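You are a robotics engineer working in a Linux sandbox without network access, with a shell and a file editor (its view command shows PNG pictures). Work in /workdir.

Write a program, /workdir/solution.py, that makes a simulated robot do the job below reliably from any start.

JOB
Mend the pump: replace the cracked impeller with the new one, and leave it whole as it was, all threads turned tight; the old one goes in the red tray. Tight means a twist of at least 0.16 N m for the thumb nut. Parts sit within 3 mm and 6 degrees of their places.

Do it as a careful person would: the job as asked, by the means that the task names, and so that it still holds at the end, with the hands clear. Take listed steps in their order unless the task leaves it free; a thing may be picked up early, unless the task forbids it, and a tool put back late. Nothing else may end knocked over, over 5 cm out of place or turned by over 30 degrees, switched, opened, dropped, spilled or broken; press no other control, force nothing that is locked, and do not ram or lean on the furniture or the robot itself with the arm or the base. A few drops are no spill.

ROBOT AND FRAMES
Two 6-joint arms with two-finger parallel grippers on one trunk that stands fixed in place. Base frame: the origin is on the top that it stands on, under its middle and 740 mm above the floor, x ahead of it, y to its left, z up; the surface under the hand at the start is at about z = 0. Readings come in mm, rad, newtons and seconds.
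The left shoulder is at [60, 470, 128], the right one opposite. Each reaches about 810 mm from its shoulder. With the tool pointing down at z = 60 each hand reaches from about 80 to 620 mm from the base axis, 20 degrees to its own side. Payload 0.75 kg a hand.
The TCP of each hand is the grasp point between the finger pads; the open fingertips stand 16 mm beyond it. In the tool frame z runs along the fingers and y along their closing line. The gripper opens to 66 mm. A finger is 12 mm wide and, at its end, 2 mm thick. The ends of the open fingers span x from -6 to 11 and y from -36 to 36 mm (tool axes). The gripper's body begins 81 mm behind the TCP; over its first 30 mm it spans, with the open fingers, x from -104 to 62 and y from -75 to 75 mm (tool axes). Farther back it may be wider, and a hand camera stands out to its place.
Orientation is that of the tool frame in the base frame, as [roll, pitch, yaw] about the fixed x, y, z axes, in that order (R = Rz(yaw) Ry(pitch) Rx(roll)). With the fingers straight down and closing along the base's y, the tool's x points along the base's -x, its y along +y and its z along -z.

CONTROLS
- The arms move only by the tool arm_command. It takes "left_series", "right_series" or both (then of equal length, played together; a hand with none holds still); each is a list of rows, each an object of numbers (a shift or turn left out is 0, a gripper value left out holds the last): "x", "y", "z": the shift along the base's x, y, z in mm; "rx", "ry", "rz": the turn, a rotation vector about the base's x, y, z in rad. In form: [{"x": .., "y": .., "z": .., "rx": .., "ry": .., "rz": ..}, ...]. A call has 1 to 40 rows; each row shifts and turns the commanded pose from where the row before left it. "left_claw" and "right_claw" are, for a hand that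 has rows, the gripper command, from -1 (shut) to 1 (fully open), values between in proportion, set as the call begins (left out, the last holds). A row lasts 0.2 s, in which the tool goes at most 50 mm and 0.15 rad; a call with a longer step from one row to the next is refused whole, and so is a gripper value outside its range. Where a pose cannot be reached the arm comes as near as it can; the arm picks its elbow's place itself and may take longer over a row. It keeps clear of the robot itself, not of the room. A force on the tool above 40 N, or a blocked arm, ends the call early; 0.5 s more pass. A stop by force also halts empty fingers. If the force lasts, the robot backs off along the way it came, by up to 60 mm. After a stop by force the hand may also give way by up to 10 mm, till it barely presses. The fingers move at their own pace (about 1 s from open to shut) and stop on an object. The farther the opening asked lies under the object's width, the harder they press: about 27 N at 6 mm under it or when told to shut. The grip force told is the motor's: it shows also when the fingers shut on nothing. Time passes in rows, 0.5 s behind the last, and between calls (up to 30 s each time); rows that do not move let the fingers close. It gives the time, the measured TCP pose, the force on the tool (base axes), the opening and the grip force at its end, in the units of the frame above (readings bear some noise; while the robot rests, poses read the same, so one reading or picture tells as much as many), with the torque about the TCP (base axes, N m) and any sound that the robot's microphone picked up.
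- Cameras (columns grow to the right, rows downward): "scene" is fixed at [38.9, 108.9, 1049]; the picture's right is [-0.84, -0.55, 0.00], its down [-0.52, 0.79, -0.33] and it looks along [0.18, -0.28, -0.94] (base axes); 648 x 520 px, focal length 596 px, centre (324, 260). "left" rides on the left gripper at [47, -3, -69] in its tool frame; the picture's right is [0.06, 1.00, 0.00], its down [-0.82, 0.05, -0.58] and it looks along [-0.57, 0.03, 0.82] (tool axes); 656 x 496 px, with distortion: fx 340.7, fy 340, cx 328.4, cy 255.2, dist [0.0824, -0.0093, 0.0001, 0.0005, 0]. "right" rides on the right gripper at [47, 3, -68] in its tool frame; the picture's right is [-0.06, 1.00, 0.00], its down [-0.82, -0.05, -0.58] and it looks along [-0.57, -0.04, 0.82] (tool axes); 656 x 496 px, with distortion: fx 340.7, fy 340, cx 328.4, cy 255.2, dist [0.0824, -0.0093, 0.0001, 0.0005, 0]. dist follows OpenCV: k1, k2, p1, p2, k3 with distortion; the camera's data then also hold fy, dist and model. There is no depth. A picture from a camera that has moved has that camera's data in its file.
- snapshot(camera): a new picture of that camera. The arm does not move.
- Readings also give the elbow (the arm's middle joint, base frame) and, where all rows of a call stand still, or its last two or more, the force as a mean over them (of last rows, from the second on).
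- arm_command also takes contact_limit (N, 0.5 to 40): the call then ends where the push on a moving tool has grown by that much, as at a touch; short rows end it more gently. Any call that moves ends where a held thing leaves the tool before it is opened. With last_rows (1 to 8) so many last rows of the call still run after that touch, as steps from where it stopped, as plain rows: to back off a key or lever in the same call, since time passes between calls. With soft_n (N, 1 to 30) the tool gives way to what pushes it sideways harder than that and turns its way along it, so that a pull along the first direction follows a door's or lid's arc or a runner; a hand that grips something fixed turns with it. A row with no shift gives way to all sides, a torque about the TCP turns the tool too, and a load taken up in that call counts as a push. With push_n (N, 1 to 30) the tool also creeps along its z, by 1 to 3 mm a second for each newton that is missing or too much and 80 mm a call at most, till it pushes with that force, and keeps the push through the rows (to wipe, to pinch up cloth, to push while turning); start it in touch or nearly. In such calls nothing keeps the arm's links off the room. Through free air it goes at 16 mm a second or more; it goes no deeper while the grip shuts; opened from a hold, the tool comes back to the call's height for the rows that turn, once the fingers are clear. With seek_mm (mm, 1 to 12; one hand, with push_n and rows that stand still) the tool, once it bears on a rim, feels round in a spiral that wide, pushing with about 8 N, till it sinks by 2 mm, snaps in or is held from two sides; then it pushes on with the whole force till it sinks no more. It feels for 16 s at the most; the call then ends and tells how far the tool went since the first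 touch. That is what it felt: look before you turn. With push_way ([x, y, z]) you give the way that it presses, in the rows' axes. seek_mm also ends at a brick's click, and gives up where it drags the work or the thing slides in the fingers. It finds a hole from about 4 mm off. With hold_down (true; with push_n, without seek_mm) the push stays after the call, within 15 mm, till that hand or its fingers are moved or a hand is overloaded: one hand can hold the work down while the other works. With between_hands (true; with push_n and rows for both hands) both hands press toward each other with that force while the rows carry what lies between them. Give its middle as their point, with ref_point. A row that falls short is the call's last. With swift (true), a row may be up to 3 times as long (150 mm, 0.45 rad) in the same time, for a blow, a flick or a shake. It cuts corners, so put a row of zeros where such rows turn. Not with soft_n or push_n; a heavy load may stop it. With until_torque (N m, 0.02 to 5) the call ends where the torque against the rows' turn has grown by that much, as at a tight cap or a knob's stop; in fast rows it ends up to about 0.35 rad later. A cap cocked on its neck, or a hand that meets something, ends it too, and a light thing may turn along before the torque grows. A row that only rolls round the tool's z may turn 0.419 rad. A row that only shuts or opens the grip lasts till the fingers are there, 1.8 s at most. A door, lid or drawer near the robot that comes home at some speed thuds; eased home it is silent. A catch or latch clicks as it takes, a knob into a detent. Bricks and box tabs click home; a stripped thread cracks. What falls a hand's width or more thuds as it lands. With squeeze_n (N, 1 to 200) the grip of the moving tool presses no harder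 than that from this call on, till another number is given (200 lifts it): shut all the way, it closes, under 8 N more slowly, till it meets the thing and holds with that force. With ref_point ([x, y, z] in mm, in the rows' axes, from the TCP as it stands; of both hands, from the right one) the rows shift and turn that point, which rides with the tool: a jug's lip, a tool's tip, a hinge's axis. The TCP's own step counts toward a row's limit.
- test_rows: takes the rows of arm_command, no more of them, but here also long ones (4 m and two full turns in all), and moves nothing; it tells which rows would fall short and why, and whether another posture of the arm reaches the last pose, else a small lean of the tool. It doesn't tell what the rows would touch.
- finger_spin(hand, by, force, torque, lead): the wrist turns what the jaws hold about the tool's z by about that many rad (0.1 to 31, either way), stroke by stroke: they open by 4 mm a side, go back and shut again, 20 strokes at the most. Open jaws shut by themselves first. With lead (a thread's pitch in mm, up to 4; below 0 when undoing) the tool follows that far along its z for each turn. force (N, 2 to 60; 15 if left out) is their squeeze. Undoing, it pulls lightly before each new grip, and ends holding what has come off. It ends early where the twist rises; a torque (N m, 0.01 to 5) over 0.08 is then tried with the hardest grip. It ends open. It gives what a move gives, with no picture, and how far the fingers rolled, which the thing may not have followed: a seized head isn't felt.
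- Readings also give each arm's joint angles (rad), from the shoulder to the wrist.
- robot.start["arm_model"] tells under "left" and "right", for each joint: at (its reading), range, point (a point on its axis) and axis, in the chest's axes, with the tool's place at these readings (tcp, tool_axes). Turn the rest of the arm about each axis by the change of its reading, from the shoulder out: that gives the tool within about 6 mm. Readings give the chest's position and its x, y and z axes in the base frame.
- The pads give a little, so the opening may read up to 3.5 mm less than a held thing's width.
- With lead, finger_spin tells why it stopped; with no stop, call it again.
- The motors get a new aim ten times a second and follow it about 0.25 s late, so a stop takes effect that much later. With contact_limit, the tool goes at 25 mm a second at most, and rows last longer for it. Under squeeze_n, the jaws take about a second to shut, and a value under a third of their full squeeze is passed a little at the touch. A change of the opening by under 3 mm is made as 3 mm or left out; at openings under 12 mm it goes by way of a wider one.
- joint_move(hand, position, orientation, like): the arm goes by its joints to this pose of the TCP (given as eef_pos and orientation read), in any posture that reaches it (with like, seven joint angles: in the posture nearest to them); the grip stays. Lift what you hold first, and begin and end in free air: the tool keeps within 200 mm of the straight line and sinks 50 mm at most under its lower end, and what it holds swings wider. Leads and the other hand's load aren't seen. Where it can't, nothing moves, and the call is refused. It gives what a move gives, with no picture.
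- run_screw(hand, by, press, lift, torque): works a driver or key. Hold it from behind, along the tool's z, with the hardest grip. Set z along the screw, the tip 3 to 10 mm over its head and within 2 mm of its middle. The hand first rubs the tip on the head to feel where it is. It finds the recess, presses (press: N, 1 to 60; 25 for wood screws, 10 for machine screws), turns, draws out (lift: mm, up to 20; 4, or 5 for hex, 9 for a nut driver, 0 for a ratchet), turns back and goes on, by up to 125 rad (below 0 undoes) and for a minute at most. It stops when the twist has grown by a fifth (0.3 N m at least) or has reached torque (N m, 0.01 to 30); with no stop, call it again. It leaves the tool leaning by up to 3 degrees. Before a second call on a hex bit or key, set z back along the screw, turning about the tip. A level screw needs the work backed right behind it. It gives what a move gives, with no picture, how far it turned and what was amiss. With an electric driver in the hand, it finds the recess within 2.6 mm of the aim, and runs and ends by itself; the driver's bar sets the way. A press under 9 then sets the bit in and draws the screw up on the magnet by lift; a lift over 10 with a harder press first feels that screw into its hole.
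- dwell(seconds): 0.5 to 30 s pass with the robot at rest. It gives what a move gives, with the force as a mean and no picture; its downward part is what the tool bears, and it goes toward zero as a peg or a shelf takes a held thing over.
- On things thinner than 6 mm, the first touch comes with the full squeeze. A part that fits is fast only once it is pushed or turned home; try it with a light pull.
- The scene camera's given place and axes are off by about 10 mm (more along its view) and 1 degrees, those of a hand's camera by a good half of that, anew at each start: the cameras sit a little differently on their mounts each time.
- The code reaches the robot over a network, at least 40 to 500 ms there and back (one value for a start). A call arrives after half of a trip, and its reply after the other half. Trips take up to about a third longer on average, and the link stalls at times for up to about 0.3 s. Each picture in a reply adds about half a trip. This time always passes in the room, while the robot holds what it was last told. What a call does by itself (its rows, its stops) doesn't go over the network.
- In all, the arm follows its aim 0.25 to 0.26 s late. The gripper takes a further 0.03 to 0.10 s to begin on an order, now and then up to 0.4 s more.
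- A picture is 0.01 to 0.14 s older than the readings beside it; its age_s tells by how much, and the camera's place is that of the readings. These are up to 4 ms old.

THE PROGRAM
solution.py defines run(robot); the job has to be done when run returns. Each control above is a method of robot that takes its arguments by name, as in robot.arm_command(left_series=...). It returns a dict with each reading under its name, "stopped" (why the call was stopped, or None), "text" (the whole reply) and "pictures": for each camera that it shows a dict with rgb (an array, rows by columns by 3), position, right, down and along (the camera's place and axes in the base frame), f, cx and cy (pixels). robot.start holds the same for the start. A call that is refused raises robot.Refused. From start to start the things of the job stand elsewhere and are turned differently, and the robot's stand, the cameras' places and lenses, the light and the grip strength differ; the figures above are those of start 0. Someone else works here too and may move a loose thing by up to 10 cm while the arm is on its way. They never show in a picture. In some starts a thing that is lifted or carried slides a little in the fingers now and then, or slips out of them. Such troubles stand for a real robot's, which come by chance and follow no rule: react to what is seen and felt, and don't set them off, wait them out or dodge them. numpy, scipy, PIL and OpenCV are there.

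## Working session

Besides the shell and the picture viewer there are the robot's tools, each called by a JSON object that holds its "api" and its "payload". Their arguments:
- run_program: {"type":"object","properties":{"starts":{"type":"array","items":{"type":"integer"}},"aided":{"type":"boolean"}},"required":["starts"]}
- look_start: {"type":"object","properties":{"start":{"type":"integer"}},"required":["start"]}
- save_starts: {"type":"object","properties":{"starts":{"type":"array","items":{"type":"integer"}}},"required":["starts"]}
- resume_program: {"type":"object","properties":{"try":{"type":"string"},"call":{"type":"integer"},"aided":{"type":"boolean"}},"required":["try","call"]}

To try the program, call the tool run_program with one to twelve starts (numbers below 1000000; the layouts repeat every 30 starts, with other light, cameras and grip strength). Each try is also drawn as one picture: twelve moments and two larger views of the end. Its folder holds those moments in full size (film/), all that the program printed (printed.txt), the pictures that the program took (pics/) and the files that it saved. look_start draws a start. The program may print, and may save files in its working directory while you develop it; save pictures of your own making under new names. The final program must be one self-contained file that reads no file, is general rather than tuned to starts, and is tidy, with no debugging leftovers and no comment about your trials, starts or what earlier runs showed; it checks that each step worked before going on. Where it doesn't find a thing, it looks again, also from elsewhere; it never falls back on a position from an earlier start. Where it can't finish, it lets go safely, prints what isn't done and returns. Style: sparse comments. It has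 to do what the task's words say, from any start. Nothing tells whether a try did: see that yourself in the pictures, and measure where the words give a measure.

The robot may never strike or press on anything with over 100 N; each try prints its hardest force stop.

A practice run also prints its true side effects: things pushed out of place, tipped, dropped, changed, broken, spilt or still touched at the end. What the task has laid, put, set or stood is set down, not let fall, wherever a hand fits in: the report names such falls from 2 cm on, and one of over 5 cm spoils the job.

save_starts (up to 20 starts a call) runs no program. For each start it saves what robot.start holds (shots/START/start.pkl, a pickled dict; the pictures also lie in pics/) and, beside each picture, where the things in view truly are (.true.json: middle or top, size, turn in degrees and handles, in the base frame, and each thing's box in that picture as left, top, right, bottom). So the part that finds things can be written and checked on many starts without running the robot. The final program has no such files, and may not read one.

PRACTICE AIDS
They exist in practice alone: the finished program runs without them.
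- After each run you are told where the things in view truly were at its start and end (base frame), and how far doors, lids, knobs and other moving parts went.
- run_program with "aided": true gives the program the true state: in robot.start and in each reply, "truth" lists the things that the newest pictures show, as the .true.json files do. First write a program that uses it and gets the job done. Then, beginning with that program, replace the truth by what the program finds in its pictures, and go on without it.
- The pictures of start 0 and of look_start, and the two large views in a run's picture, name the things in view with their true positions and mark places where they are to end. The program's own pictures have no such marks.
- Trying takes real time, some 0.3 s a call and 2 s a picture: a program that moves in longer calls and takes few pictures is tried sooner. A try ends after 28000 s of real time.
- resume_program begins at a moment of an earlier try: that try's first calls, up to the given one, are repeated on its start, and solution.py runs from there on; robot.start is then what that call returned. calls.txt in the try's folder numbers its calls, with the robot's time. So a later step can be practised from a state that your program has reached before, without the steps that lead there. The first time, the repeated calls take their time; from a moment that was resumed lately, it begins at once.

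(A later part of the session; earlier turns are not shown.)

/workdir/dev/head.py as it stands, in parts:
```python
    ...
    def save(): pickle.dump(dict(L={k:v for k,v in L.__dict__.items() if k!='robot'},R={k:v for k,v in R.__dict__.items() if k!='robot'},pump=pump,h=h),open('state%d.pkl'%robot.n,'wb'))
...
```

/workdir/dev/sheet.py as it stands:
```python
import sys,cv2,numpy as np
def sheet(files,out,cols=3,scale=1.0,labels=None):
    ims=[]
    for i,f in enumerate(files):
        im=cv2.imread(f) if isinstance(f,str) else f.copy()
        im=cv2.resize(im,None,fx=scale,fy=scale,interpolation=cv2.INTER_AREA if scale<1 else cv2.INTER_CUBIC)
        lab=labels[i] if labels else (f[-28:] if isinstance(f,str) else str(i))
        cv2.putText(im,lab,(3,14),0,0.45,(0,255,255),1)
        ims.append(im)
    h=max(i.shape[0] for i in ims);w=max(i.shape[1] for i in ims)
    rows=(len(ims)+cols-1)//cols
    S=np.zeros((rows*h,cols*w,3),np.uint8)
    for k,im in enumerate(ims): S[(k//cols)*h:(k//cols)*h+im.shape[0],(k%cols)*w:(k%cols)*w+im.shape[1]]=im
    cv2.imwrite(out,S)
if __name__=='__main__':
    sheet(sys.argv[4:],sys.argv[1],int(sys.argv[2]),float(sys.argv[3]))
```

{"api": "run_program", "payload": {"starts": [168,169,170,171,172,173,174,175,176,177,178,179]}}

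```text
start 168: the program ran to its end; ended at 822 s after 438 calls; force stops 0; side effects: none; picture: runs/065_start168/film.png
truly, at the start (base frame, mm): drain pump middle [185.0, 94.0, 49.0], turned -104.0 degrees; new impeller middle [202.0, 284.0, 20.0], turned 173.0 degrees; pump cover middle [180.0, 96.0, 100.0], turned -104.0 degrees; thumb nut middle [193.0, 146.0, 93.0], turned -104.0 degrees; thumb nut middle [167.0, 45.0, 93.0], turned -104.0 degrees; red tray top [184.0, -216.0, 4.0], turned -80.0 degrees; small red t-shirt middle [396.0, 254.0, 11.0], its own corners (two of the hem, then the upper outer ends) [[505.0, 281.0, 12.0], [505.0, 207.0, 8.0], [426.0, 188.0, 9.0], [424.0, 319.0, 11.0]], the middle of its top edge [508.0, 259.0, 8.0], 27% lying open; pump leaflet middle [550.0, -120.0, 133.0], turned -90.0 degrees; spares tray middle [202.0, 284.0, 7.0], turned -97.0 degrees; red tray middle [184.0, -216.0, 7.0], turned -80.0 degrees
truly, at the end (base frame, mm): drain pump middle [186.0, 95.0, 49.0], turned -102.0 degrees; pump cover middle [181.0, 97.0, 100.0], turned -102.0 degrees; thumb nut middle [192.0, 147.0, 93.0], turned 148.0 degrees; thumb nut middle [171.0, 45.0, 93.0], turned 146.0 degrees; cracked impeller middle [182.0, -213.0, 20.0], turned -124.0 degrees; red tray top [185.0, -215.0, 4.0], turned -80.0 degrees; spares tray middle [202.0, 284.0, 7.0], turned -97.0 degrees; red tray middle [185.0, -215.0, 7.0], turned -80.0 degrees; small red t-shirt middle [396.0, 254.0, 11.0], its own corners (two of the hem, then the upper outer ends) [[505.0, 281.0, 12.0], [505.0, 207.0, 8.0], [426.0, 188.0, 9.0], [424.0, 319.0, 11.0]], the middle of its top edge [508.0, 259.0, 8.0], 27% lying open
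Thumb nut tightened with 0.38 N m.
Thumb nut tightened with 0.43 N m.

start 169: the program ran to its end; ended at 651 s after 409 calls; force stops 0; side effects: none; picture: runs/065_start169/film.png
truly, at the start (base frame, mm): drain pump middle [178.0, 49.0, 49.0], turned -118.0 degrees; new impeller middle [260.0, 273.0, 20.0], turned -180.0 degrees; pump cover middle [174.0, 51.0, 100.0], turned -118.0 degrees; shaft cap middle [174.0, 51.0, 96.0], turned -118.0 degrees; thumb nut middle [198.0, 97.0, 93.0], turned -118.0 degrees; thumb nut middle [149.0, 5.0, 93.0], turned -118.0 degrees; red tray top [252.0, -230.0, 4.0], turned -67.0 degrees; small red t-shirt middle [446.0, 204.0, 11.0], its own corners (two of the hem, then the upper outer ends) [[555.0, 231.0, 12.0], [555.0, 157.0, 8.0], [476.0, 138.0, 9.0], [474.0, 269.0, 11.0]], the middle of its top edge [558.0, 209.0, 8.0], 27% lying open; spares tray middle [260.0, 273.0, 7.0], turned -90.0 degrees; red tray middle [252.0, -230.0, 7.0], turned -67.0 degrees; pump leaflet middle [599.0, -163.0, 133.0], turned -90.0 degrees
truly, at the end (base frame, mm): drain pump middle [181.0, 50.0, 49.0], turned -116.0 degrees; pump cover middle [177.0, 52.0, 100.0], turned -117.0 degrees; shaft cap middle [177.0, 53.0, 96.0], turned -117.0 degrees; thumb nut middle [200.0, 99.0, 93.0], turned 139.0 degrees; thumb nut middle [154.0, 6.0, 93.0], turned 130.0 degrees; cracked impeller middle [251.0, -232.0, 20.0], turned -142.0 degrees; red tray top [252.0, -230.0, 4.0], turned -67.0 degrees; spares tray middle [260.0, 273.0, 7.0], turned -90.0 degrees; red tray middle [252.0, -230.0, 7.0], turned -67.0 degrees; small red t-shirt middle [446.0, 204.0, 11.0], its own corners (two of the hem, then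 the upper outer ends) [[555.0, 231.0, 12.0], [555.0, 157.0, 8.0], [476.0, 138.0, 9.0], [474.0, 269.0, 11.0]], the middle of its top edge [558.0, 209.0, 8.0], 27% lying open
Thumb nut tightened with 0.33 N m.
Thumb nut tightened with 0.35 N m.

start 170: the program ran to its end; ended at 808 s after 473 calls; force stops 0; side effects: none; picture: runs/065_start170/film.png
truly, at the start (base frame, mm): drain pump middle [179.0, -48.0, 49.0], turned -54.0 degrees; new impeller middle [165.0, 200.0, 20.0], turned -178.0 degrees; pump cover middle [175.0, -51.0, 100.0], turned -54.0 degrees; shaft cap middle [175.0, -51.0, 96.0], turned -54.0 degrees; thumb nut middle [144.0, -9.0, 93.0], turned -54.0 degrees; thumb nut middle [206.0, -93.0, 93.0], turned -54.0 degrees; red tray top [118.0, -222.0, 4.0], turned -96.0 degrees; pump leaflet middle [506.0, -182.0, 133.0], turned -90.0 degrees; red tray middle [118.0, -222.0, 7.0], turned -96.0 degrees; small red t-shirt middle [346.0, 204.0, 11.0], its own corners (two of the hem, then the upper outer ends) [[455.0, 231.0, 12.0], [455.0, 157.0, 8.0], [376.0, 138.0, 9.0], [374.0, 269.0, 11.0]], the middle of its top edge [458.0, 209.0, 8.0], 27% lying open; spares tray middle [165.0, 200.0, 7.0], turned -88.0 degrees
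truly, at the end (base frame, mm): drain pump middle [179.0, -45.0, 49.0], turned -54.0 degrees; pump cover middle [175.0, -49.0, 100.0], turned -54.0 degrees; thumb nut middle [144.0, -6.0, 93.0], turned -163.0 degrees; thumb nut middle [205.0, -91.0, 93.0], turned -158.0 degrees; cracked impeller middle [115.0, -222.0, 20.0], turned -51.0 degrees; red tray top [118.0, -222.0, 4.0], turned -96.0 degrees; spares tray middle [165.0, 200.0, 7.0], turned -88.0 degrees; small red t-shirt middle [346.0, 204.0, 11.0], its own corners (two of the hem, then the upper outer ends) [[455.0, 231.0, 12.0], [455.0, 157.0, 8.0], [376.0, 138.0, 9.0], [374.0, 269.0, 11.0]], the middle of its top edge [458.0, 209.0, 8.0], 27% lying open; red tray middle [118.0, -222.0, 7.0], turned -96.0 degrees; pump leaflet middle [506.0, -182.0, 133.0], turned -90.0 degrees
Thumb nut tightened with 0.34 N m.
Thumb nut tightened with 0.35 N m.

start 171: the program ran to its end; ended at 685 s after 430 calls; force stops 0; side effects: none; picture: runs/065_start171/film.png
truly, at the start (base frame, mm): drain pump middle [253.0, 43.0, 49.0], turned -89.0 degrees; new impeller middle [218.0, 284.0, 20.0], turned -175.0 degrees; pump cover middle [248.0, 43.0, 100.0], turned -89.0 degrees; thumb nut middle [247.0, 95.0, 93.0], turned -89.0 degrees; thumb nut middle [249.0, -9.0, 93.0], turned -89.0 degrees; red tray top [244.0, -216.0, 4.0], turned -112.0 degrees; small red t-shirt middle [446.0, 254.0, 11.0], its own corners (two of the hem, then the upper outer ends) [[555.0, 281.0, 12.0], [555.0, 207.0, 8.0], [476.0, 188.0, 9.0], [474.0, 319.0, 11.0]], the middle of its top edge [558.0, 259.0, 8.0], 27% lying open; spares tray middle [218.0, 284.0, 7.0], turned -85.0 degrees; red tray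 middle [244.0, -216.0, 7.0], turned -112.0 degrees; pump leaflet middle [600.0, -120.0, 133.0], turned -90.0 degrees
truly, at the end (base frame, mm): drain pump middle [254.0, 45.0, 49.0], turned -89.0 degrees; pump cover middle [250.0, 45.0, 100.0], turned -89.0 degrees; thumb nut middle [248.0, 97.0, 93.0], turned 170.0 degrees; thumb nut middle [250.0, -7.0, 93.0], turned 168.0 degrees; cracked impeller middle [243.0, -216.0, 20.0], turned -104.0 degrees; red tray top [244.0, -216.0, 4.0], turned -112.0 degrees; spares tray middle [218.0, 284.0, 7.0], turned -85.0 degrees; red tray middle [244.0, -216.0, 7.0], turned -112.0 degrees; small red t-shirt middle [446.0, 254.0, 11.0], its own corners (two of the hem, then the upper outer ends) [[555.0, 281.0, 12.0], [555.0, 207.0, 8.0], [476.0, 188.0, 9.0], [474.0, 319.0, 11.0]], the middle of its top edge [558.0, 259.0, 8.0], 27% lying open
Thumb nut tightened with 0.37 N m.
Thumb nut tightened with 0.32 N m.

start 172: the program ran to its end; ended at 732 s after 459 calls; force stops 0; side effects: none; picture: runs/065_start172/film.png
truly, at the start (base frame, mm): drain pump middle [164.0, 93.0, 49.0], turned -93.0 degrees; new impeller middle [240.0, 336.0, 20.0], turned 165.0 degrees; pump cover middle [159.0, 94.0, 100.0], turned -93.0 degrees; shaft cap middle [159.0, 94.0, 96.0], turned -93.0 degrees; thumb nut middle [162.0, 145.0, 93.0], turned -93.0 degrees; thumb nut middle [155.0, 42.0, 93.0], turned -93.0 degrees; red tray top [262.0, -207.0, 4.0], turned -79.0 degrees; red tray middle [262.0, -207.0, 7.0], turned -79.0 degrees; spares tray middle [240.0, 336.0, 7.0], turned -105.0 degrees; pump leaflet middle [601.0, -122.0, 133.0], turned -89.0 degrees; small red t-shirt middle [446.0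, 254.0, 11.0], its own corners (two of the hem, then the upper outer ends) [[555.0, 281.0, 12.0], [555.0, 207.0, 8.0], [476.0, 188.0, 9.0], [474.0, 319.0, 11.0]], the middle of its top edge [558.0, 259.0, 8.0], 27% lying open
truly, at the end (base frame, mm): drain pump middle [160.0, 92.0, 49.0], turned -93.0 degrees; pump cover middle [155.0, 93.0, 100.0], turned -93.0 degrees; shaft cap middle [155.0, 92.0, 96.0], turned -94.0 degrees; thumb nut middle [158.0, 144.0, 93.0], turned 158.0 degrees; thumb nut middle [153.0, 40.0, 93.0], turned 158.0 degrees; cracked impeller middle [264.0, -203.0, 20.0], turned -121.0 degrees; red tray top [262.0, -207.0, 4.0], turned -79.0 degrees; spares tray middle [240.0, 336.0, 7.0], turned -105.0 degrees; red tray middle [262.0, -207.0, 7.0], turned -79.0 degrees; small red t-shirt middle [446.0, 254.0, 11.0], its own corners (two of the hem, then the upper outer ends) [[555.0, 281.0, 12.0], [555.0, 207.0, 8.0], [476.0, 188.0, 9.0], [474.0, 319.0, 11.0]], the middle of its top edge [558.0, 259.0, 8.0], 27% lying open
Thumb nut tightened with 0.35 N m.
Thumb nut tightened with 0.35 N m.

start 173: the program ran to its end; ended at 749 s after 449 calls; force stops 0; side effects: none; picture: runs/065_start173/film.png
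truly, at the start (base frame, mm): drain pump middle [197.0, -71.0, 49.0], turned 69.0 degrees; new impeller middle [95.0, -285.0, 20.0], turned -11.0 degrees; pump cover middle [202.0, -73.0, 100.0], turned 69.0 degrees; shaft cap middle [202.0, -73.0, 96.0], turned 69.0 degrees; thumb nut middle [183.0, -122.0, 93.0], turned 69.0 degrees; thumb nut middle [220.0, -25.0, 93.0], turned 69.0 degrees; red tray top [68.0, 156.0, 4.0], turned 82.0 degrees; red tray middle [68.0, 156.0, 7.0], turned 82.0 degrees; spares tray middle [95.0, -285.0, 7.0], turned 79.0 degrees
truly, at the end (base frame, mm): drain pump middle [209.0, -68.0, 49.0], turned 77.0 degrees; new impeller middle [214.0, -70.0, 73.0], turned 1.0 degrees; pump cover middle [213.0, -69.0, 100.0], turned 77.0 degrees; shaft cap middle [214.0, -69.0, 96.0], turned 78.0 degrees; thumb nut middle [203.0, -120.0, 93.0], turned -29.0 degrees; thumb nut middle [226.0, -18.0, 93.0], turned -26.0 degrees; cracked impeller middle [69.0, 160.0, 20.0], turned 64.0 degrees; red tray top [68.0, 156.0, 4.0], turned 82.0 degrees; spares tray middle [95.0, -285.0, 7.0], turned 79.0 degrees; red tray middle [68.0, 156.0, 7.0], turned 82.0 degrees
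Thumb nut tightened with 0.32 N m.
Thumb nut tightened with 0.34 N m.

start 174: the program ran to its end; ended at 697 s after 427 calls; force stops 0; side effects: none; picture: runs/065_start174/film.png
truly, at the start (base frame, mm): drain pump middle [171.0, 94.0, 49.0], turned -54.0 degrees; new impeller middle [179.0, 280.0, 20.0], turned 161.0 degrees; pump cover middle [166.0, 91.0, 100.0], turned -54.0 degrees; shaft cap middle [166.0, 91.0, 96.0], turned -54.0 degrees; thumb nut middle [136.0, 133.0, 93.0], turned -54.0 degrees; thumb nut middle [197.0, 49.0, 93.0], turned -54.0 degrees; red tray top [225.0, -221.0, 4.0], turned -81.0 degrees; pump leaflet middle [550.0, -120.0, 133.0], turned -90.0 degrees; red tray middle [225.0, -221.0, 7.0], turned -81.0 degrees; small red t-shirt middle [396.0, 254.0, 11.0], its own corners (two of the hem, then the upper outer ends) [[505.0, 281.0, 12.0], [505.0, 207.0, 8.0], [426.0, 188.0, 9.0], [424.0, 319.0, 11.0]], the middle of its top edge [508.0, 259.0, 8.0], 27% lying open; spares tray middle [179.0, 280.0, 7.0], turned -109.0 degrees
truly, at the end (base frame, mm): drain pump middle [178.0, 93.0, 49.0], turned -59.0 degrees; new impeller middle [174.0, 90.0, 73.0], turned 139.0 degrees; pump cover middle [173.0, 89.0, 100.0], turned -59.0 degrees; shaft cap middle [173.0, 90.0, 96.0], turned -58.0 degrees; thumb nut middle [146.0, 134.0, 93.0], turned -162.0 degrees; thumb nut middle [200.0, 46.0, 93.0], turned -160.0 degrees; cracked impeller middle [226.0, -220.0, 20.0], turned -78.0 degrees; red tray top [225.0, -221.0, 4.0], turned -81.0 degrees; spares tray middle [179.0, 280.0, 7.0], turned -109.0 degrees; red tray middle [225.0, -221.0, 7.0], turned -81.0 degrees; small red t-shirt middle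 [396.0, 254.0, 11.0], its own corners (two of the hem, then the upper outer ends) [[505.0, 281.0, 12.0], [505.0, 207.0, 8.0], [426.0, 188.0, 9.0], [424.0, 319.0, 11.0]], the middle of its top edge [508.0, 259.0, 8.0], 27% lying open
Thumb nut tightened with 0.37 N m.
Thumb nut tightened with 0.33 N m.

start 175: the program ran to its end; ended at 729 s after 442 calls; force stops 0; side effects: none; picture: runs/065_start175/film.png
truly, at the start (base frame, mm): drain pump middle [309.0, 40.0, 49.0], turned -93.0 degrees; new impeller middle [272.0, 253.0, 20.0], turned -175.0 degrees; pump cover middle [304.0, 40.0, 100.0], turned -93.0 degrees; thumb nut middle [307.0, 92.0, 93.0], turned -93.0 degrees; thumb nut middle [301.0, -12.0, 93.0], turned -93.0 degrees; red tray top [279.0, -134.0, 4.0], turned -67.0 degrees; red tray middle [279.0, -134.0, 7.0], turned -67.0 degrees; spares tray middle [272.0, 253.0, 7.0], turned -85.0 degrees; small red t-shirt middle [446.0, 254.0, 11.0], its own corners (two of the hem, then the upper outer ends) [[555.0, 281.0, 12.0], [555.0, 207.0, 8.0], [476.0, 188.0, 9.0], [474.0, 319.0, 11.0]], the middle of its top edge [558.0, 259.0, 8.0], 27% lying open; pump leaflet middle [600.0, -120.0, 133.0], turned -90.0 degrees
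truly, at the end (base frame, mm): drain pump middle [316.0, 41.0, 49.0], turned -89.0 degrees; pump cover middle [311.0, 42.0, 100.0], turned -89.0 degrees; thumb nut middle [310.0, 93.0, 93.0], turned 163.0 degrees; thumb nut middle [312.0, -11.0, 93.0], turned -176.0 degrees; cracked impeller middle [279.0, -135.0, 20.0], turned -100.0 degrees; red tray top [279.0, -134.0, 4.0], turned -67.0 degrees; spares tray middle [272.0, 253.0, 7.0], turned -85.0 degrees; small red t-shirt middle [446.0, 254.0, 11.0], its own corners (two of the hem, then the upper outer ends) [[555.0, 281.0, 12.0], [555.0, 207.0, 8.0], [476.0, 188.0, 9.0], [474.0, 319.0, 11.0]], the middle of its top edge [558.0, 259.0, 8.0], 27% lying open; red tray middle [279.0, -134.0, 7.0], turned -67.0 degrees
Thumb nut tightened with 0.34 N m.
Thumb nut tightened with 0.33 N m.

start 176: the program ran to its end; ended at 708 s after 452 calls; force stops 0; side effects: none; picture: runs/065_start176/film.png
truly, at the start (base frame, mm): drain pump middle [166.0, -40.0, 49.0], turned -103.0 degrees; new impeller middle [68.0, 243.0, 20.0], turned 176.0 degrees; pump cover middle [161.0, -39.0, 100.0], turned -103.0 degrees; thumb nut middle [172.0, 12.0, 93.0], turned -103.0 degrees; thumb nut middle [149.0, -89.0, 93.0], turned -103.0 degrees; red tray top [81.0, -256.0, 4.0], turned -108.0 degrees; small red t-shirt middle [296.0, 204.0, 11.0], its own corners (two of the hem, then the upper outer ends) [[405.0, 231.0, 12.0], [405.0, 157.0, 8.0], [326.0, 138.0, 9.0], [324.0, 269.0, 11.0]], the middle of its top edge [408.0, 209.0, 8.0], 27% lying open; pump leaflet middle [450.0, -170.0, 133.0], turned -90.0 degrees; spares tray middle [68.0, 243.0, 7.0], turned -94.0 degrees; red tray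 middle [81.0, -256.0, 7.0], turned -108.0 degrees
truly, at the end (base frame, mm): drain pump middle [174.0, -38.0, 49.0], turned -99.0 degrees; pump cover middle [169.0, -37.0, 100.0], turned -99.0 degrees; thumb nut middle [177.0, 14.0, 93.0], turned 159.0 degrees; thumb nut middle [160.0, -88.0, 93.0], turned 153.0 degrees; cracked impeller middle [79.0, -257.0, 20.0], turned -90.0 degrees; red tray top [81.0, -256.0, 4.0], turned -108.0 degrees; red tray middle [81.0, -256.0, 7.0], turned -108.0 degrees; small red t-shirt middle [296.0, 204.0, 11.0], its own corners (two of the hem, then the upper outer ends) [[405.0, 231.0, 12.0], [405.0, 157.0, 8.0], [326.0, 138.0, 9.0], [324.0, 269.0, 11.0]], the middle of its top edge [408.0, 209.0, 8.0], 27% lying open; spares tray middle [68.0, 243.0, 7.0], turned -94.0 degrees; pump leaflet middle [450.0, -170.0, 133.0], turned -90.0 degrees
Thumb nut tightened with 0.31 N m.
Thumb nut tightened with 0.33 N m.

start 177: the program ran to its end; ended at 767 s after 427 calls; force stops 0; side effects: none; picture: runs/065_start177/film.png
truly, at the start (base frame, mm): drain pump middle [171.0, 101.0, 49.0], turned -117.0 degrees; new impeller middle [218.0, 284.0, 20.0], turned 172.0 degrees; pump cover middle [166.0, 103.0, 100.0], turned -117.0 degrees; thumb nut middle [189.0, 150.0, 93.0], turned -117.0 degrees; thumb nut middle [143.0, 57.0, 93.0], turned -117.0 degrees; red tray top [174.0, -192.0, 4.0], turned -122.0 degrees; red tray middle [174.0, -192.0, 7.0], turned -122.0 degrees; pump leaflet middle [549.0, -153.0, 133.0], turned -90.0 degrees; spares tray middle [218.0, 284.0, 7.0], turned -98.0 degrees; small red t-shirt middle [396.0, 254.0, 11.0], its own corners (two of the hem, then the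 upper outer ends) [[505.0, 281.0, 12.0], [505.0, 207.0, 8.0], [426.0, 188.0, 9.0], [424.0, 319.0, 11.0]], the middle of its top edge [508.0, 259.0, 8.0], 27% lying open
truly, at the end (base frame, mm): drain pump middle [161.0, 102.0, 49.0], turned -112.0 degrees; pump cover middle [157.0, 103.0, 100.0], turned -112.0 degrees; shaft cap middle [156.0, 104.0, 96.0], turned -109.0 degrees; thumb nut middle [176.0, 152.0, 93.0], turned 143.0 degrees; thumb nut middle [137.0, 55.0, 93.0], turned 141.0 degrees; cracked impeller middle [168.0, -188.0, 20.0], turned -128.0 degrees; red tray top [174.0, -191.0, 4.0], turned -122.0 degrees; spares tray middle [218.0, 284.0, 7.0], turned -98.0 degrees; red tray middle [174.0, -191.0, 7.0], turned -122.0 degrees; small red t-shirt middle [396.0, 254.0, 11.0], its own corners (two of the hem, then the upper outer ends) [[505.0, 281.0, 12.0], [505.0, 207.0, 8.0], [426.0, 188.0, 9.0], [424.0, 319.0, 11.0]], the middle of its top edge [508.0, 259.0, 8.0], 27% lying open
Thumb nut tightened with 0.36 N m.
Thumb nut tightened with 0.36 N m.

start 178: the program ran to its end; ended at 770 s after 455 calls; force stops 0; side effects: none; picture: runs/065_start178/film.png
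truly, at the start (base frame, mm): drain pump middle [305.0, 57.0, 49.0], turned -86.0 degrees; new impeller middle [182.0, 283.0, 20.0], turned 150.0 degrees; pump cover middle [299.0, 57.0, 100.0], turned -86.0 degrees; thumb nut middle [296.0, 108.0, 93.0], turned -86.0 degrees; thumb nut middle [303.0, 5.0, 93.0], turned -86.0 degrees; red tray top [179.0, -167.0, 4.0], turned -111.0 degrees; small red t-shirt middle [396.0, 254.0, 11.0], its own corners (two of the hem, then the upper outer ends) [[505.0, 281.0, 12.0], [505.0, 207.0, 8.0], [426.0, 188.0, 9.0], [424.0, 319.0, 11.0]], the middle of its top edge [508.0, 259.0, 8.0], 27% lying open; pump leaflet middle [550.0, -209.0, 133.0], turned -89.0 degrees; red tray middle [179.0, -167.0, 7.0], turned -111.0 degrees; spares tray middle [182.0, 283.0, 7.0], turned -120.0 degrees
truly, at the end (base frame, mm): drain pump middle [297.0, 51.0, 49.0], turned -81.0 degrees; pump cover middle [292.0, 51.0, 100.0], turned -82.0 degrees; shaft cap middle [292.0, 51.0, 96.0], turned -78.0 degrees; thumb nut middle [284.0, 102.0, 93.0], turned 164.0 degrees; thumb nut middle [300.0, -1.0, 93.0], turned 145.0 degrees; cracked impeller middle [178.0, -163.0, 20.0], turned -84.0 degrees; red tray top [179.0, -167.0, 4.0], turned -111.0 degrees; spares tray middle [182.0, 283.0, 7.0], turned -120.0 degrees; small red t-shirt middle [396.0, 254.0, 11.0], its own corners (two of the hem, then the upper outer ends) [[505.0, 281.0, 12.0], [505.0, 207.0, 8.0], [426.0, 188.0, 9.0], [424.0, 319.0, 11.0]], the middle of its top edge [508.0, 259.0, 8.0], 27% lying open; red tray middle [179.0, -167.0, 7.0], turned -111.0 degrees; pump leaflet middle [550.0, -209.0, 133.0], turned -89.0 degrees
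Thumb nut tightened with 0.32 N m.
Thumb nut tightened with 0.36 N m.

start 179: the program ran to its end; ended at 816 s after 477 calls; force stops 0; side effects: none; picture: runs/065_start179/film.png
truly, at the start (base frame, mm): drain pump middle [180.0, -11.0, 49.0], turned 91.0 degrees; new impeller middle [84.0, -296.0, 20.0], turned 1.0 degrees; pump cover middle [185.0, -11.0, 100.0], turned 91.0 degrees; shaft cap middle [185.0, -11.0, 96.0], turned 91.0 degrees; thumb nut middle [186.0, -63.0, 93.0], turned 91.0 degrees; thumb nut middle [184.0, 41.0, 93.0], turned 91.0 degrees; red tray top [73.0, 228.0, 4.0], turned 115.0 degrees; red tray middle [73.0, 228.0, 7.0], turned 115.0 degrees; spares tray middle [84.0, -296.0, 7.0], turned 91.0 degrees
truly, at the end (base frame, mm): drain pump middle [183.0, -11.0, 49.0], turned 90.0 degrees; pump cover middle [189.0, -10.0, 100.0], turned 90.0 degrees; shaft cap middle [188.0, -11.0, 96.0], turned 91.0 degrees; thumb nut middle [188.0, -63.0, 93.0], turned -14.0 degrees; thumb nut middle [188.0, 41.0, 93.0], turned -21.0 degrees; cracked impeller middle [76.0, 228.0, 20.0], turned 80.0 degrees; red tray top [73.0, 228.0, 4.0], turned 115.0 degrees; spares tray middle [84.0, -296.0, 7.0], turned 91.0 degrees; red tray middle [73.0, 228.0, 7.0], turned 115.0 degrees; small red t-shirt middle [-96.0, -254.0, 11.0], its own corners (two of the hem, then the upper outer ends) [[-205.0, -281.0, 12.0], [-205.0, -207.0, 8.0], [-126.0, -188.0, 9.0], [-124.0, -319.0, 11.0]], the middle of its top edge [-208.0, -259.0, 8.0], 27% lying open
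Thumb nut tightened with 0.37 N m.
Thumb nut tightened with 0.35 N m.
```

```bash
cd /workdir; cmp solution.py dev/solution_065.py && echo same; ls runs | tail -14; for s in $(seq 168 179); do echo "$s: $(cat runs/065_start$s/printed.txt | tr '\n' ' ')"; done; ls runs/065_start168 runs/065_start168/film
```

```text
same
063_start163
064_start163
065_start168
065_start169
065_start170
065_start171
065_start172
065_start173
065_start174
065_start175
065_start176
065_start177
065_start178
065_start179
168: Thumb nut tightened with 0.38 N m. Thumb nut tightened with 0.43 N m. 
169: Thumb nut tightened with 0.33 N m. Thumb nut tightened with 0.35 N m. 
170: Thumb nut tightened with 0.34 N m. Thumb nut tightened with 0.35 N m. 
171: Thumb nut tightened with 0.37 N m. Thumb nut tightened with 0.32 N m. 
172: Thumb nut tightened with 0.35 N m. Thumb nut tightened with 0.35 N m. 
173: Thumb nut tightened with 0.32 N m. Thumb nut tightened with 0.34 N m. 
174: Thumb nut tightened with 0.37 N m. Thumb nut tightened with 0.33 N m. 
175: Thumb nut tightened with 0.34 N m. Thumb nut tightened with 0.33 N m. 
176: Thumb nut tightened with 0.31 N m. Thumb nut tightened with 0.33 N m. 
177: Thumb nut tightened with 0.36 N m. Thumb nut tightened with 0.36 N m. 
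178: Thumb nut tightened with 0.32 N m. Thumb nut tightened with 0.36 N m. 
179: Thumb nut tightened with 0.37 N m. Thumb nut tightened with 0.35 N m. 
runs/065_start168:
calls.txt
film
film.png
pics
printed.txt
solution.py

runs/065_start168/film:
00_0s.png
01_27s.png
02_70s.png
03_104s.png
04_138s.png
05_195s.png
06_251s.png
07_357s.png
08_441s.png
09_546s.png
10_751s.png
11_822s.png
```

View /workdir/runs/065_start168/film.png

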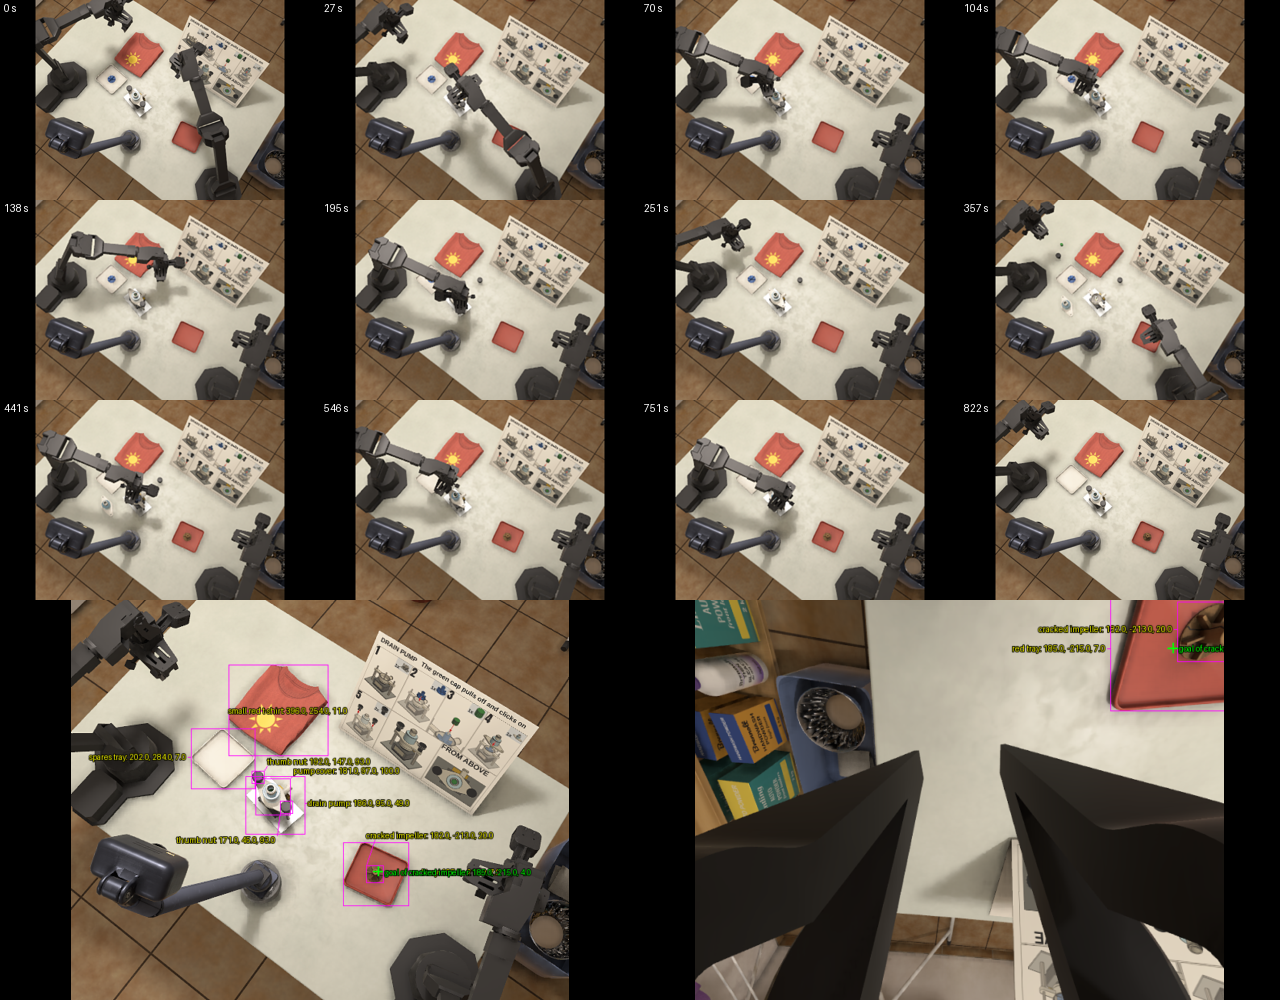

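```bash
cd /workdir; head -c 1500 runs/065_start168/calls.txt; echo; echo ----; for s in $(seq 168 179); do echo "$s: $(grep -ciE 'thud|crack|slip|left the|stopped|refus' runs/065_start$s/calls.txt)"; done
python - <<'E'
from PIL import Image, ImageDraw
import glob
W,H=498,400
im=Image.new('RGB',(W*4,H*3))
for i,s in enumerate(range(168,180)):
    f=sorted(glob.glob(f'runs/065_start{s}/film/*.png'))[-1]
    a=Image.open(f).convert('RGB').resize((W,H))
    ImageDraw.Draw(a).text((5,5),str(s),fill=(255,255,0))
    im.paste(a,(i%4*W,i//4*H))
im.save('dev/ends_065.png')
E
cat dev/pv.py; ls runs/065_start168/pics | tail -5
```

```text
1 1.6 s joint_move
2 4.2 s joint_move
3 4.6 s snapshot
4 9.3 s arm_command
5 9.7 s snapshot
6 13.5 s arm_command
7 13.9 s snapshot
8 18.3 s arm_command
9 18.6 s snapshot
10 21.4 s joint_move
11 27.1 s arm_command
12 27.4 s snapshot
13 31.4 s arm_command
14 31.7 s snapshot
15 35.5 s arm_command
16 35.9 s snapshot
17 39.3 s joint_move
18 45.6 s arm_command
19 46.0 s snapshot
20 48.1 s arm_command
21 50.6 s arm_command
22 51.0 s snapshot
23 52.6 s arm_command
24 53.8 s arm_command
25 55.7 s arm_command
26 57.0 s arm_command
27 58.0 s arm_command
28 60.7 s arm_command
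29 62.0 s arm_command
30 65.8 s arm_command
31 70.1 s arm_command
32 70.5 s snapshot
33 75.3 s arm_command
34 79.6 s arm_command
35 79.9 s snapshot
36 84.7 s arm_command
37 89.0 s arm_command
38 89.3 s snapshot
39 94.3 s arm_command
40 98.6 s arm_command
41 99.0 s snapshot
42 103.9 s arm_command
43 108.6 s arm_command
44 109.0 s snapshot
45 110.5 s arm_command
46 111.6 s arm_command
47 112.7 s arm_command
48 117.0 s arm_command
49 121.3 s arm_command
50 121.7 s snapshot
51 126.4 s arm_command
52 127.9 s arm_command
53 128.3 s snapshot
54 130.3 s arm_command
55 130.6 s snapshot
56 137.6 s arm_command
57 138.0 s snapshot
58 140.7 s arm_command
59 142.3 s arm_command
60 143.6 s arm_command
61 145.0 s arm_command
62 146.8 s arm_command
63 148.7 s arm_command
64 149.1 s snapshot
65 155.2 s arm_command
66 155.6 s snapshot
67 157.7 s arm_command
68 159.9 s arm_command
69 160.3 s snapshot
70 161.8 s arm_command
71 162.9 s a
----
168: 0
169: 0
170: 0
171: 0
172: 0
173: 0
174: 0
175: 0
176: 0
177: 0
178: 0
179: 0
# sheet of the pictures of a clean run: pv.py run cols scale lo-hi (call numbers)
import sys,glob,os,cv2,re
from sheet import sheet
d=glob.glob('/workdir/runs/%03d_start%s'%(int(sys.argv[1].split('.')[0]),sys.argv[1].split('.')[1]))[0]
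calls=[int(l.split()[0]) for l in open(d+'/calls.txt') if 'snapshot' in l]
F=sorted(glob.glob(d+'/pics/*.png'),key=lambda f:int(os.path.basename(f).split('_')[0]))[-len(calls):]
lo,hi=map(int,sys.argv[4].split('-')); s=float(sys.argv[3])
sel=[(n,f) for n,f in zip(calls,F) if lo<=n<=hi]
sheet([cv2.resize(cv2.imread(f),(int(656*s),int(496*s)),interpolation=cv2.INTER_AREA) for n,f in sel],'/workdir/dev/a.png',int(sys.argv[2]),1,[str(n) for n,f in sel])
459_left.png
470_left.json
470_left.png
485_left.json
485_left.png
```

View /workdir/dev/ends_065.png

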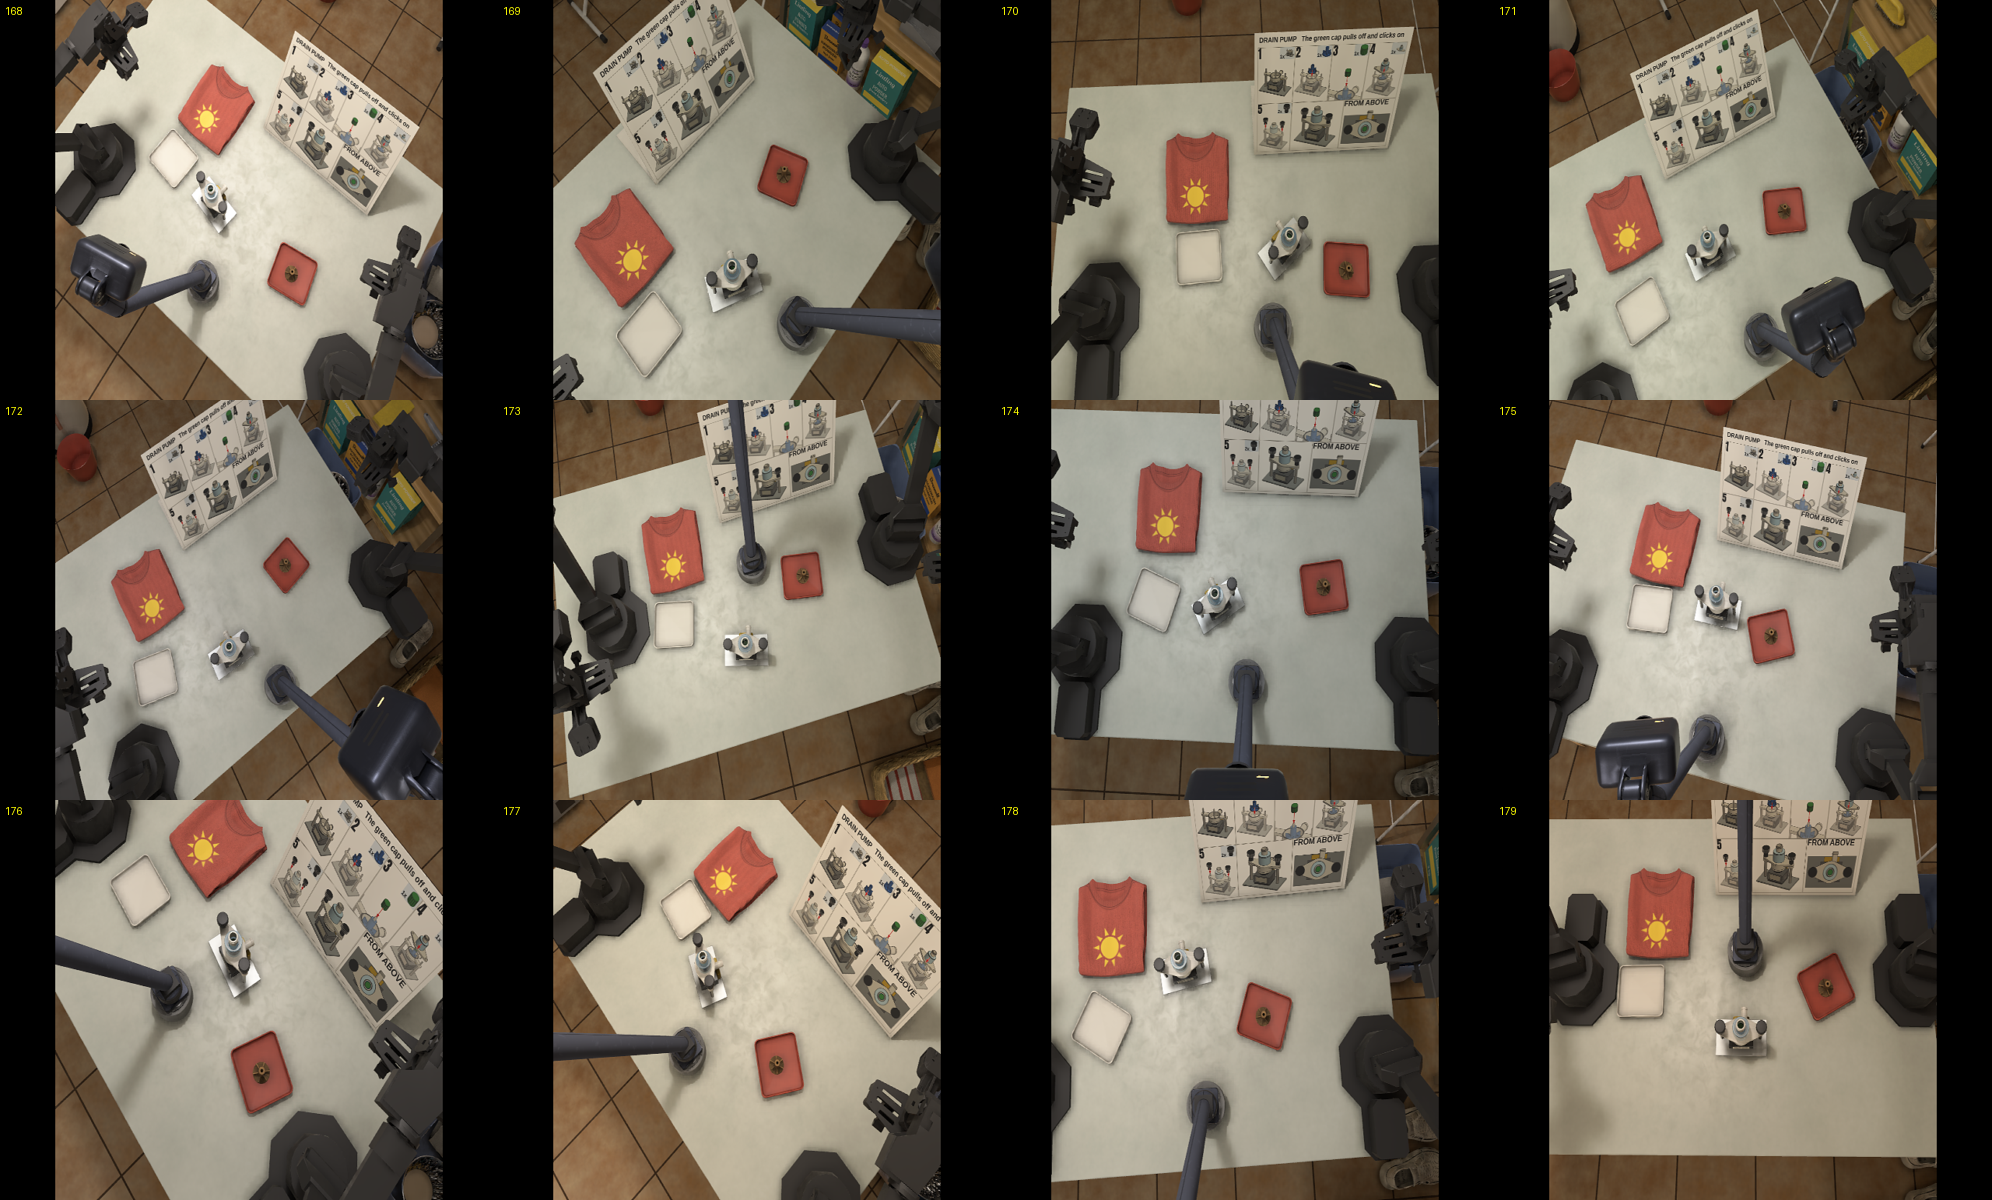

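```bash
cd /workdir; python - <<'E'
from PIL import Image, ImageDraw
import glob, os
W,H=492,372
im=Image.new('RGB',(W*4,H*3))
for i,s in enumerate(range(168,180)):
    F=sorted(glob.glob(f'runs/065_start{s}/pics/*.png'),key=lambda f:int(os.path.basename(f).split('_')[0]))
    a=Image.open(F[-1]).convert('RGB').resize((W,H))
    ImageDraw.Draw(a).text((5,5),str(s),fill=(255,255,0))
    im.paste(a,(i%4*W,i//4*H))
im.save('dev/last_065.png')
E
sed -n 1,30p solution.py; grep -nE '#' solution.py; grep -nE 'print\(|open\(|truth|pickle|\.save|imwrite|sleep' solution.py
```

```text
"""Replace the pump's cracked impeller.

Poses are 4x4 matrices in mm. Things are located by fitting their outlines to the edges in a
picture; every grasp and fit is aimed by the hand camera and checked afterwards.
"""
import itertools
import re
from contextlib import suppress
from functools import cached_property

import cv2
import numpy as np
from scipy.spatial.transform import Rotation


class Trouble(Exception):
    """A step did not work out."""


# ---------------------------------------------------------------- geometry

UP = np.array([0., 0., 1.])
DOWN = np.diag([-1., 1., -1.])


def turn(vector):
    return Rotation.from_rotvec(vector).as_matrix()


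def rz(angle):
20:# ---------------------------------------------------------------- geometry
87:# ---------------------------------------------------------------- shapes
188:# ---------------------------------------------------------------- vision
471:# ---------------------------------------------------------------- arms
767:# ---------------------------------------------------------------- the job
830:    # ---- looking
1105:    # ---- handling
1196:            arm.dip(-1)  # a hand that already strains upward cannot push the cap deeper as it shuts
1402:    # ---- fallen parts
1493:    # ---- threads
1545:            if not strokes or nut.rise >= THREAD:  # it may be tight, or bind on the start of the thread
1583:    # ---- steps
1580:                return print(f'Thumb nut tightened with {arm.twist:.2f} N m.')
1665:                print(f'Trouble: {trouble}.')
1701:        print(f'Stopped: {trouble}. Not done:', ', '.join(f'{action} the {part.name}' for action, part in job.todo))
```

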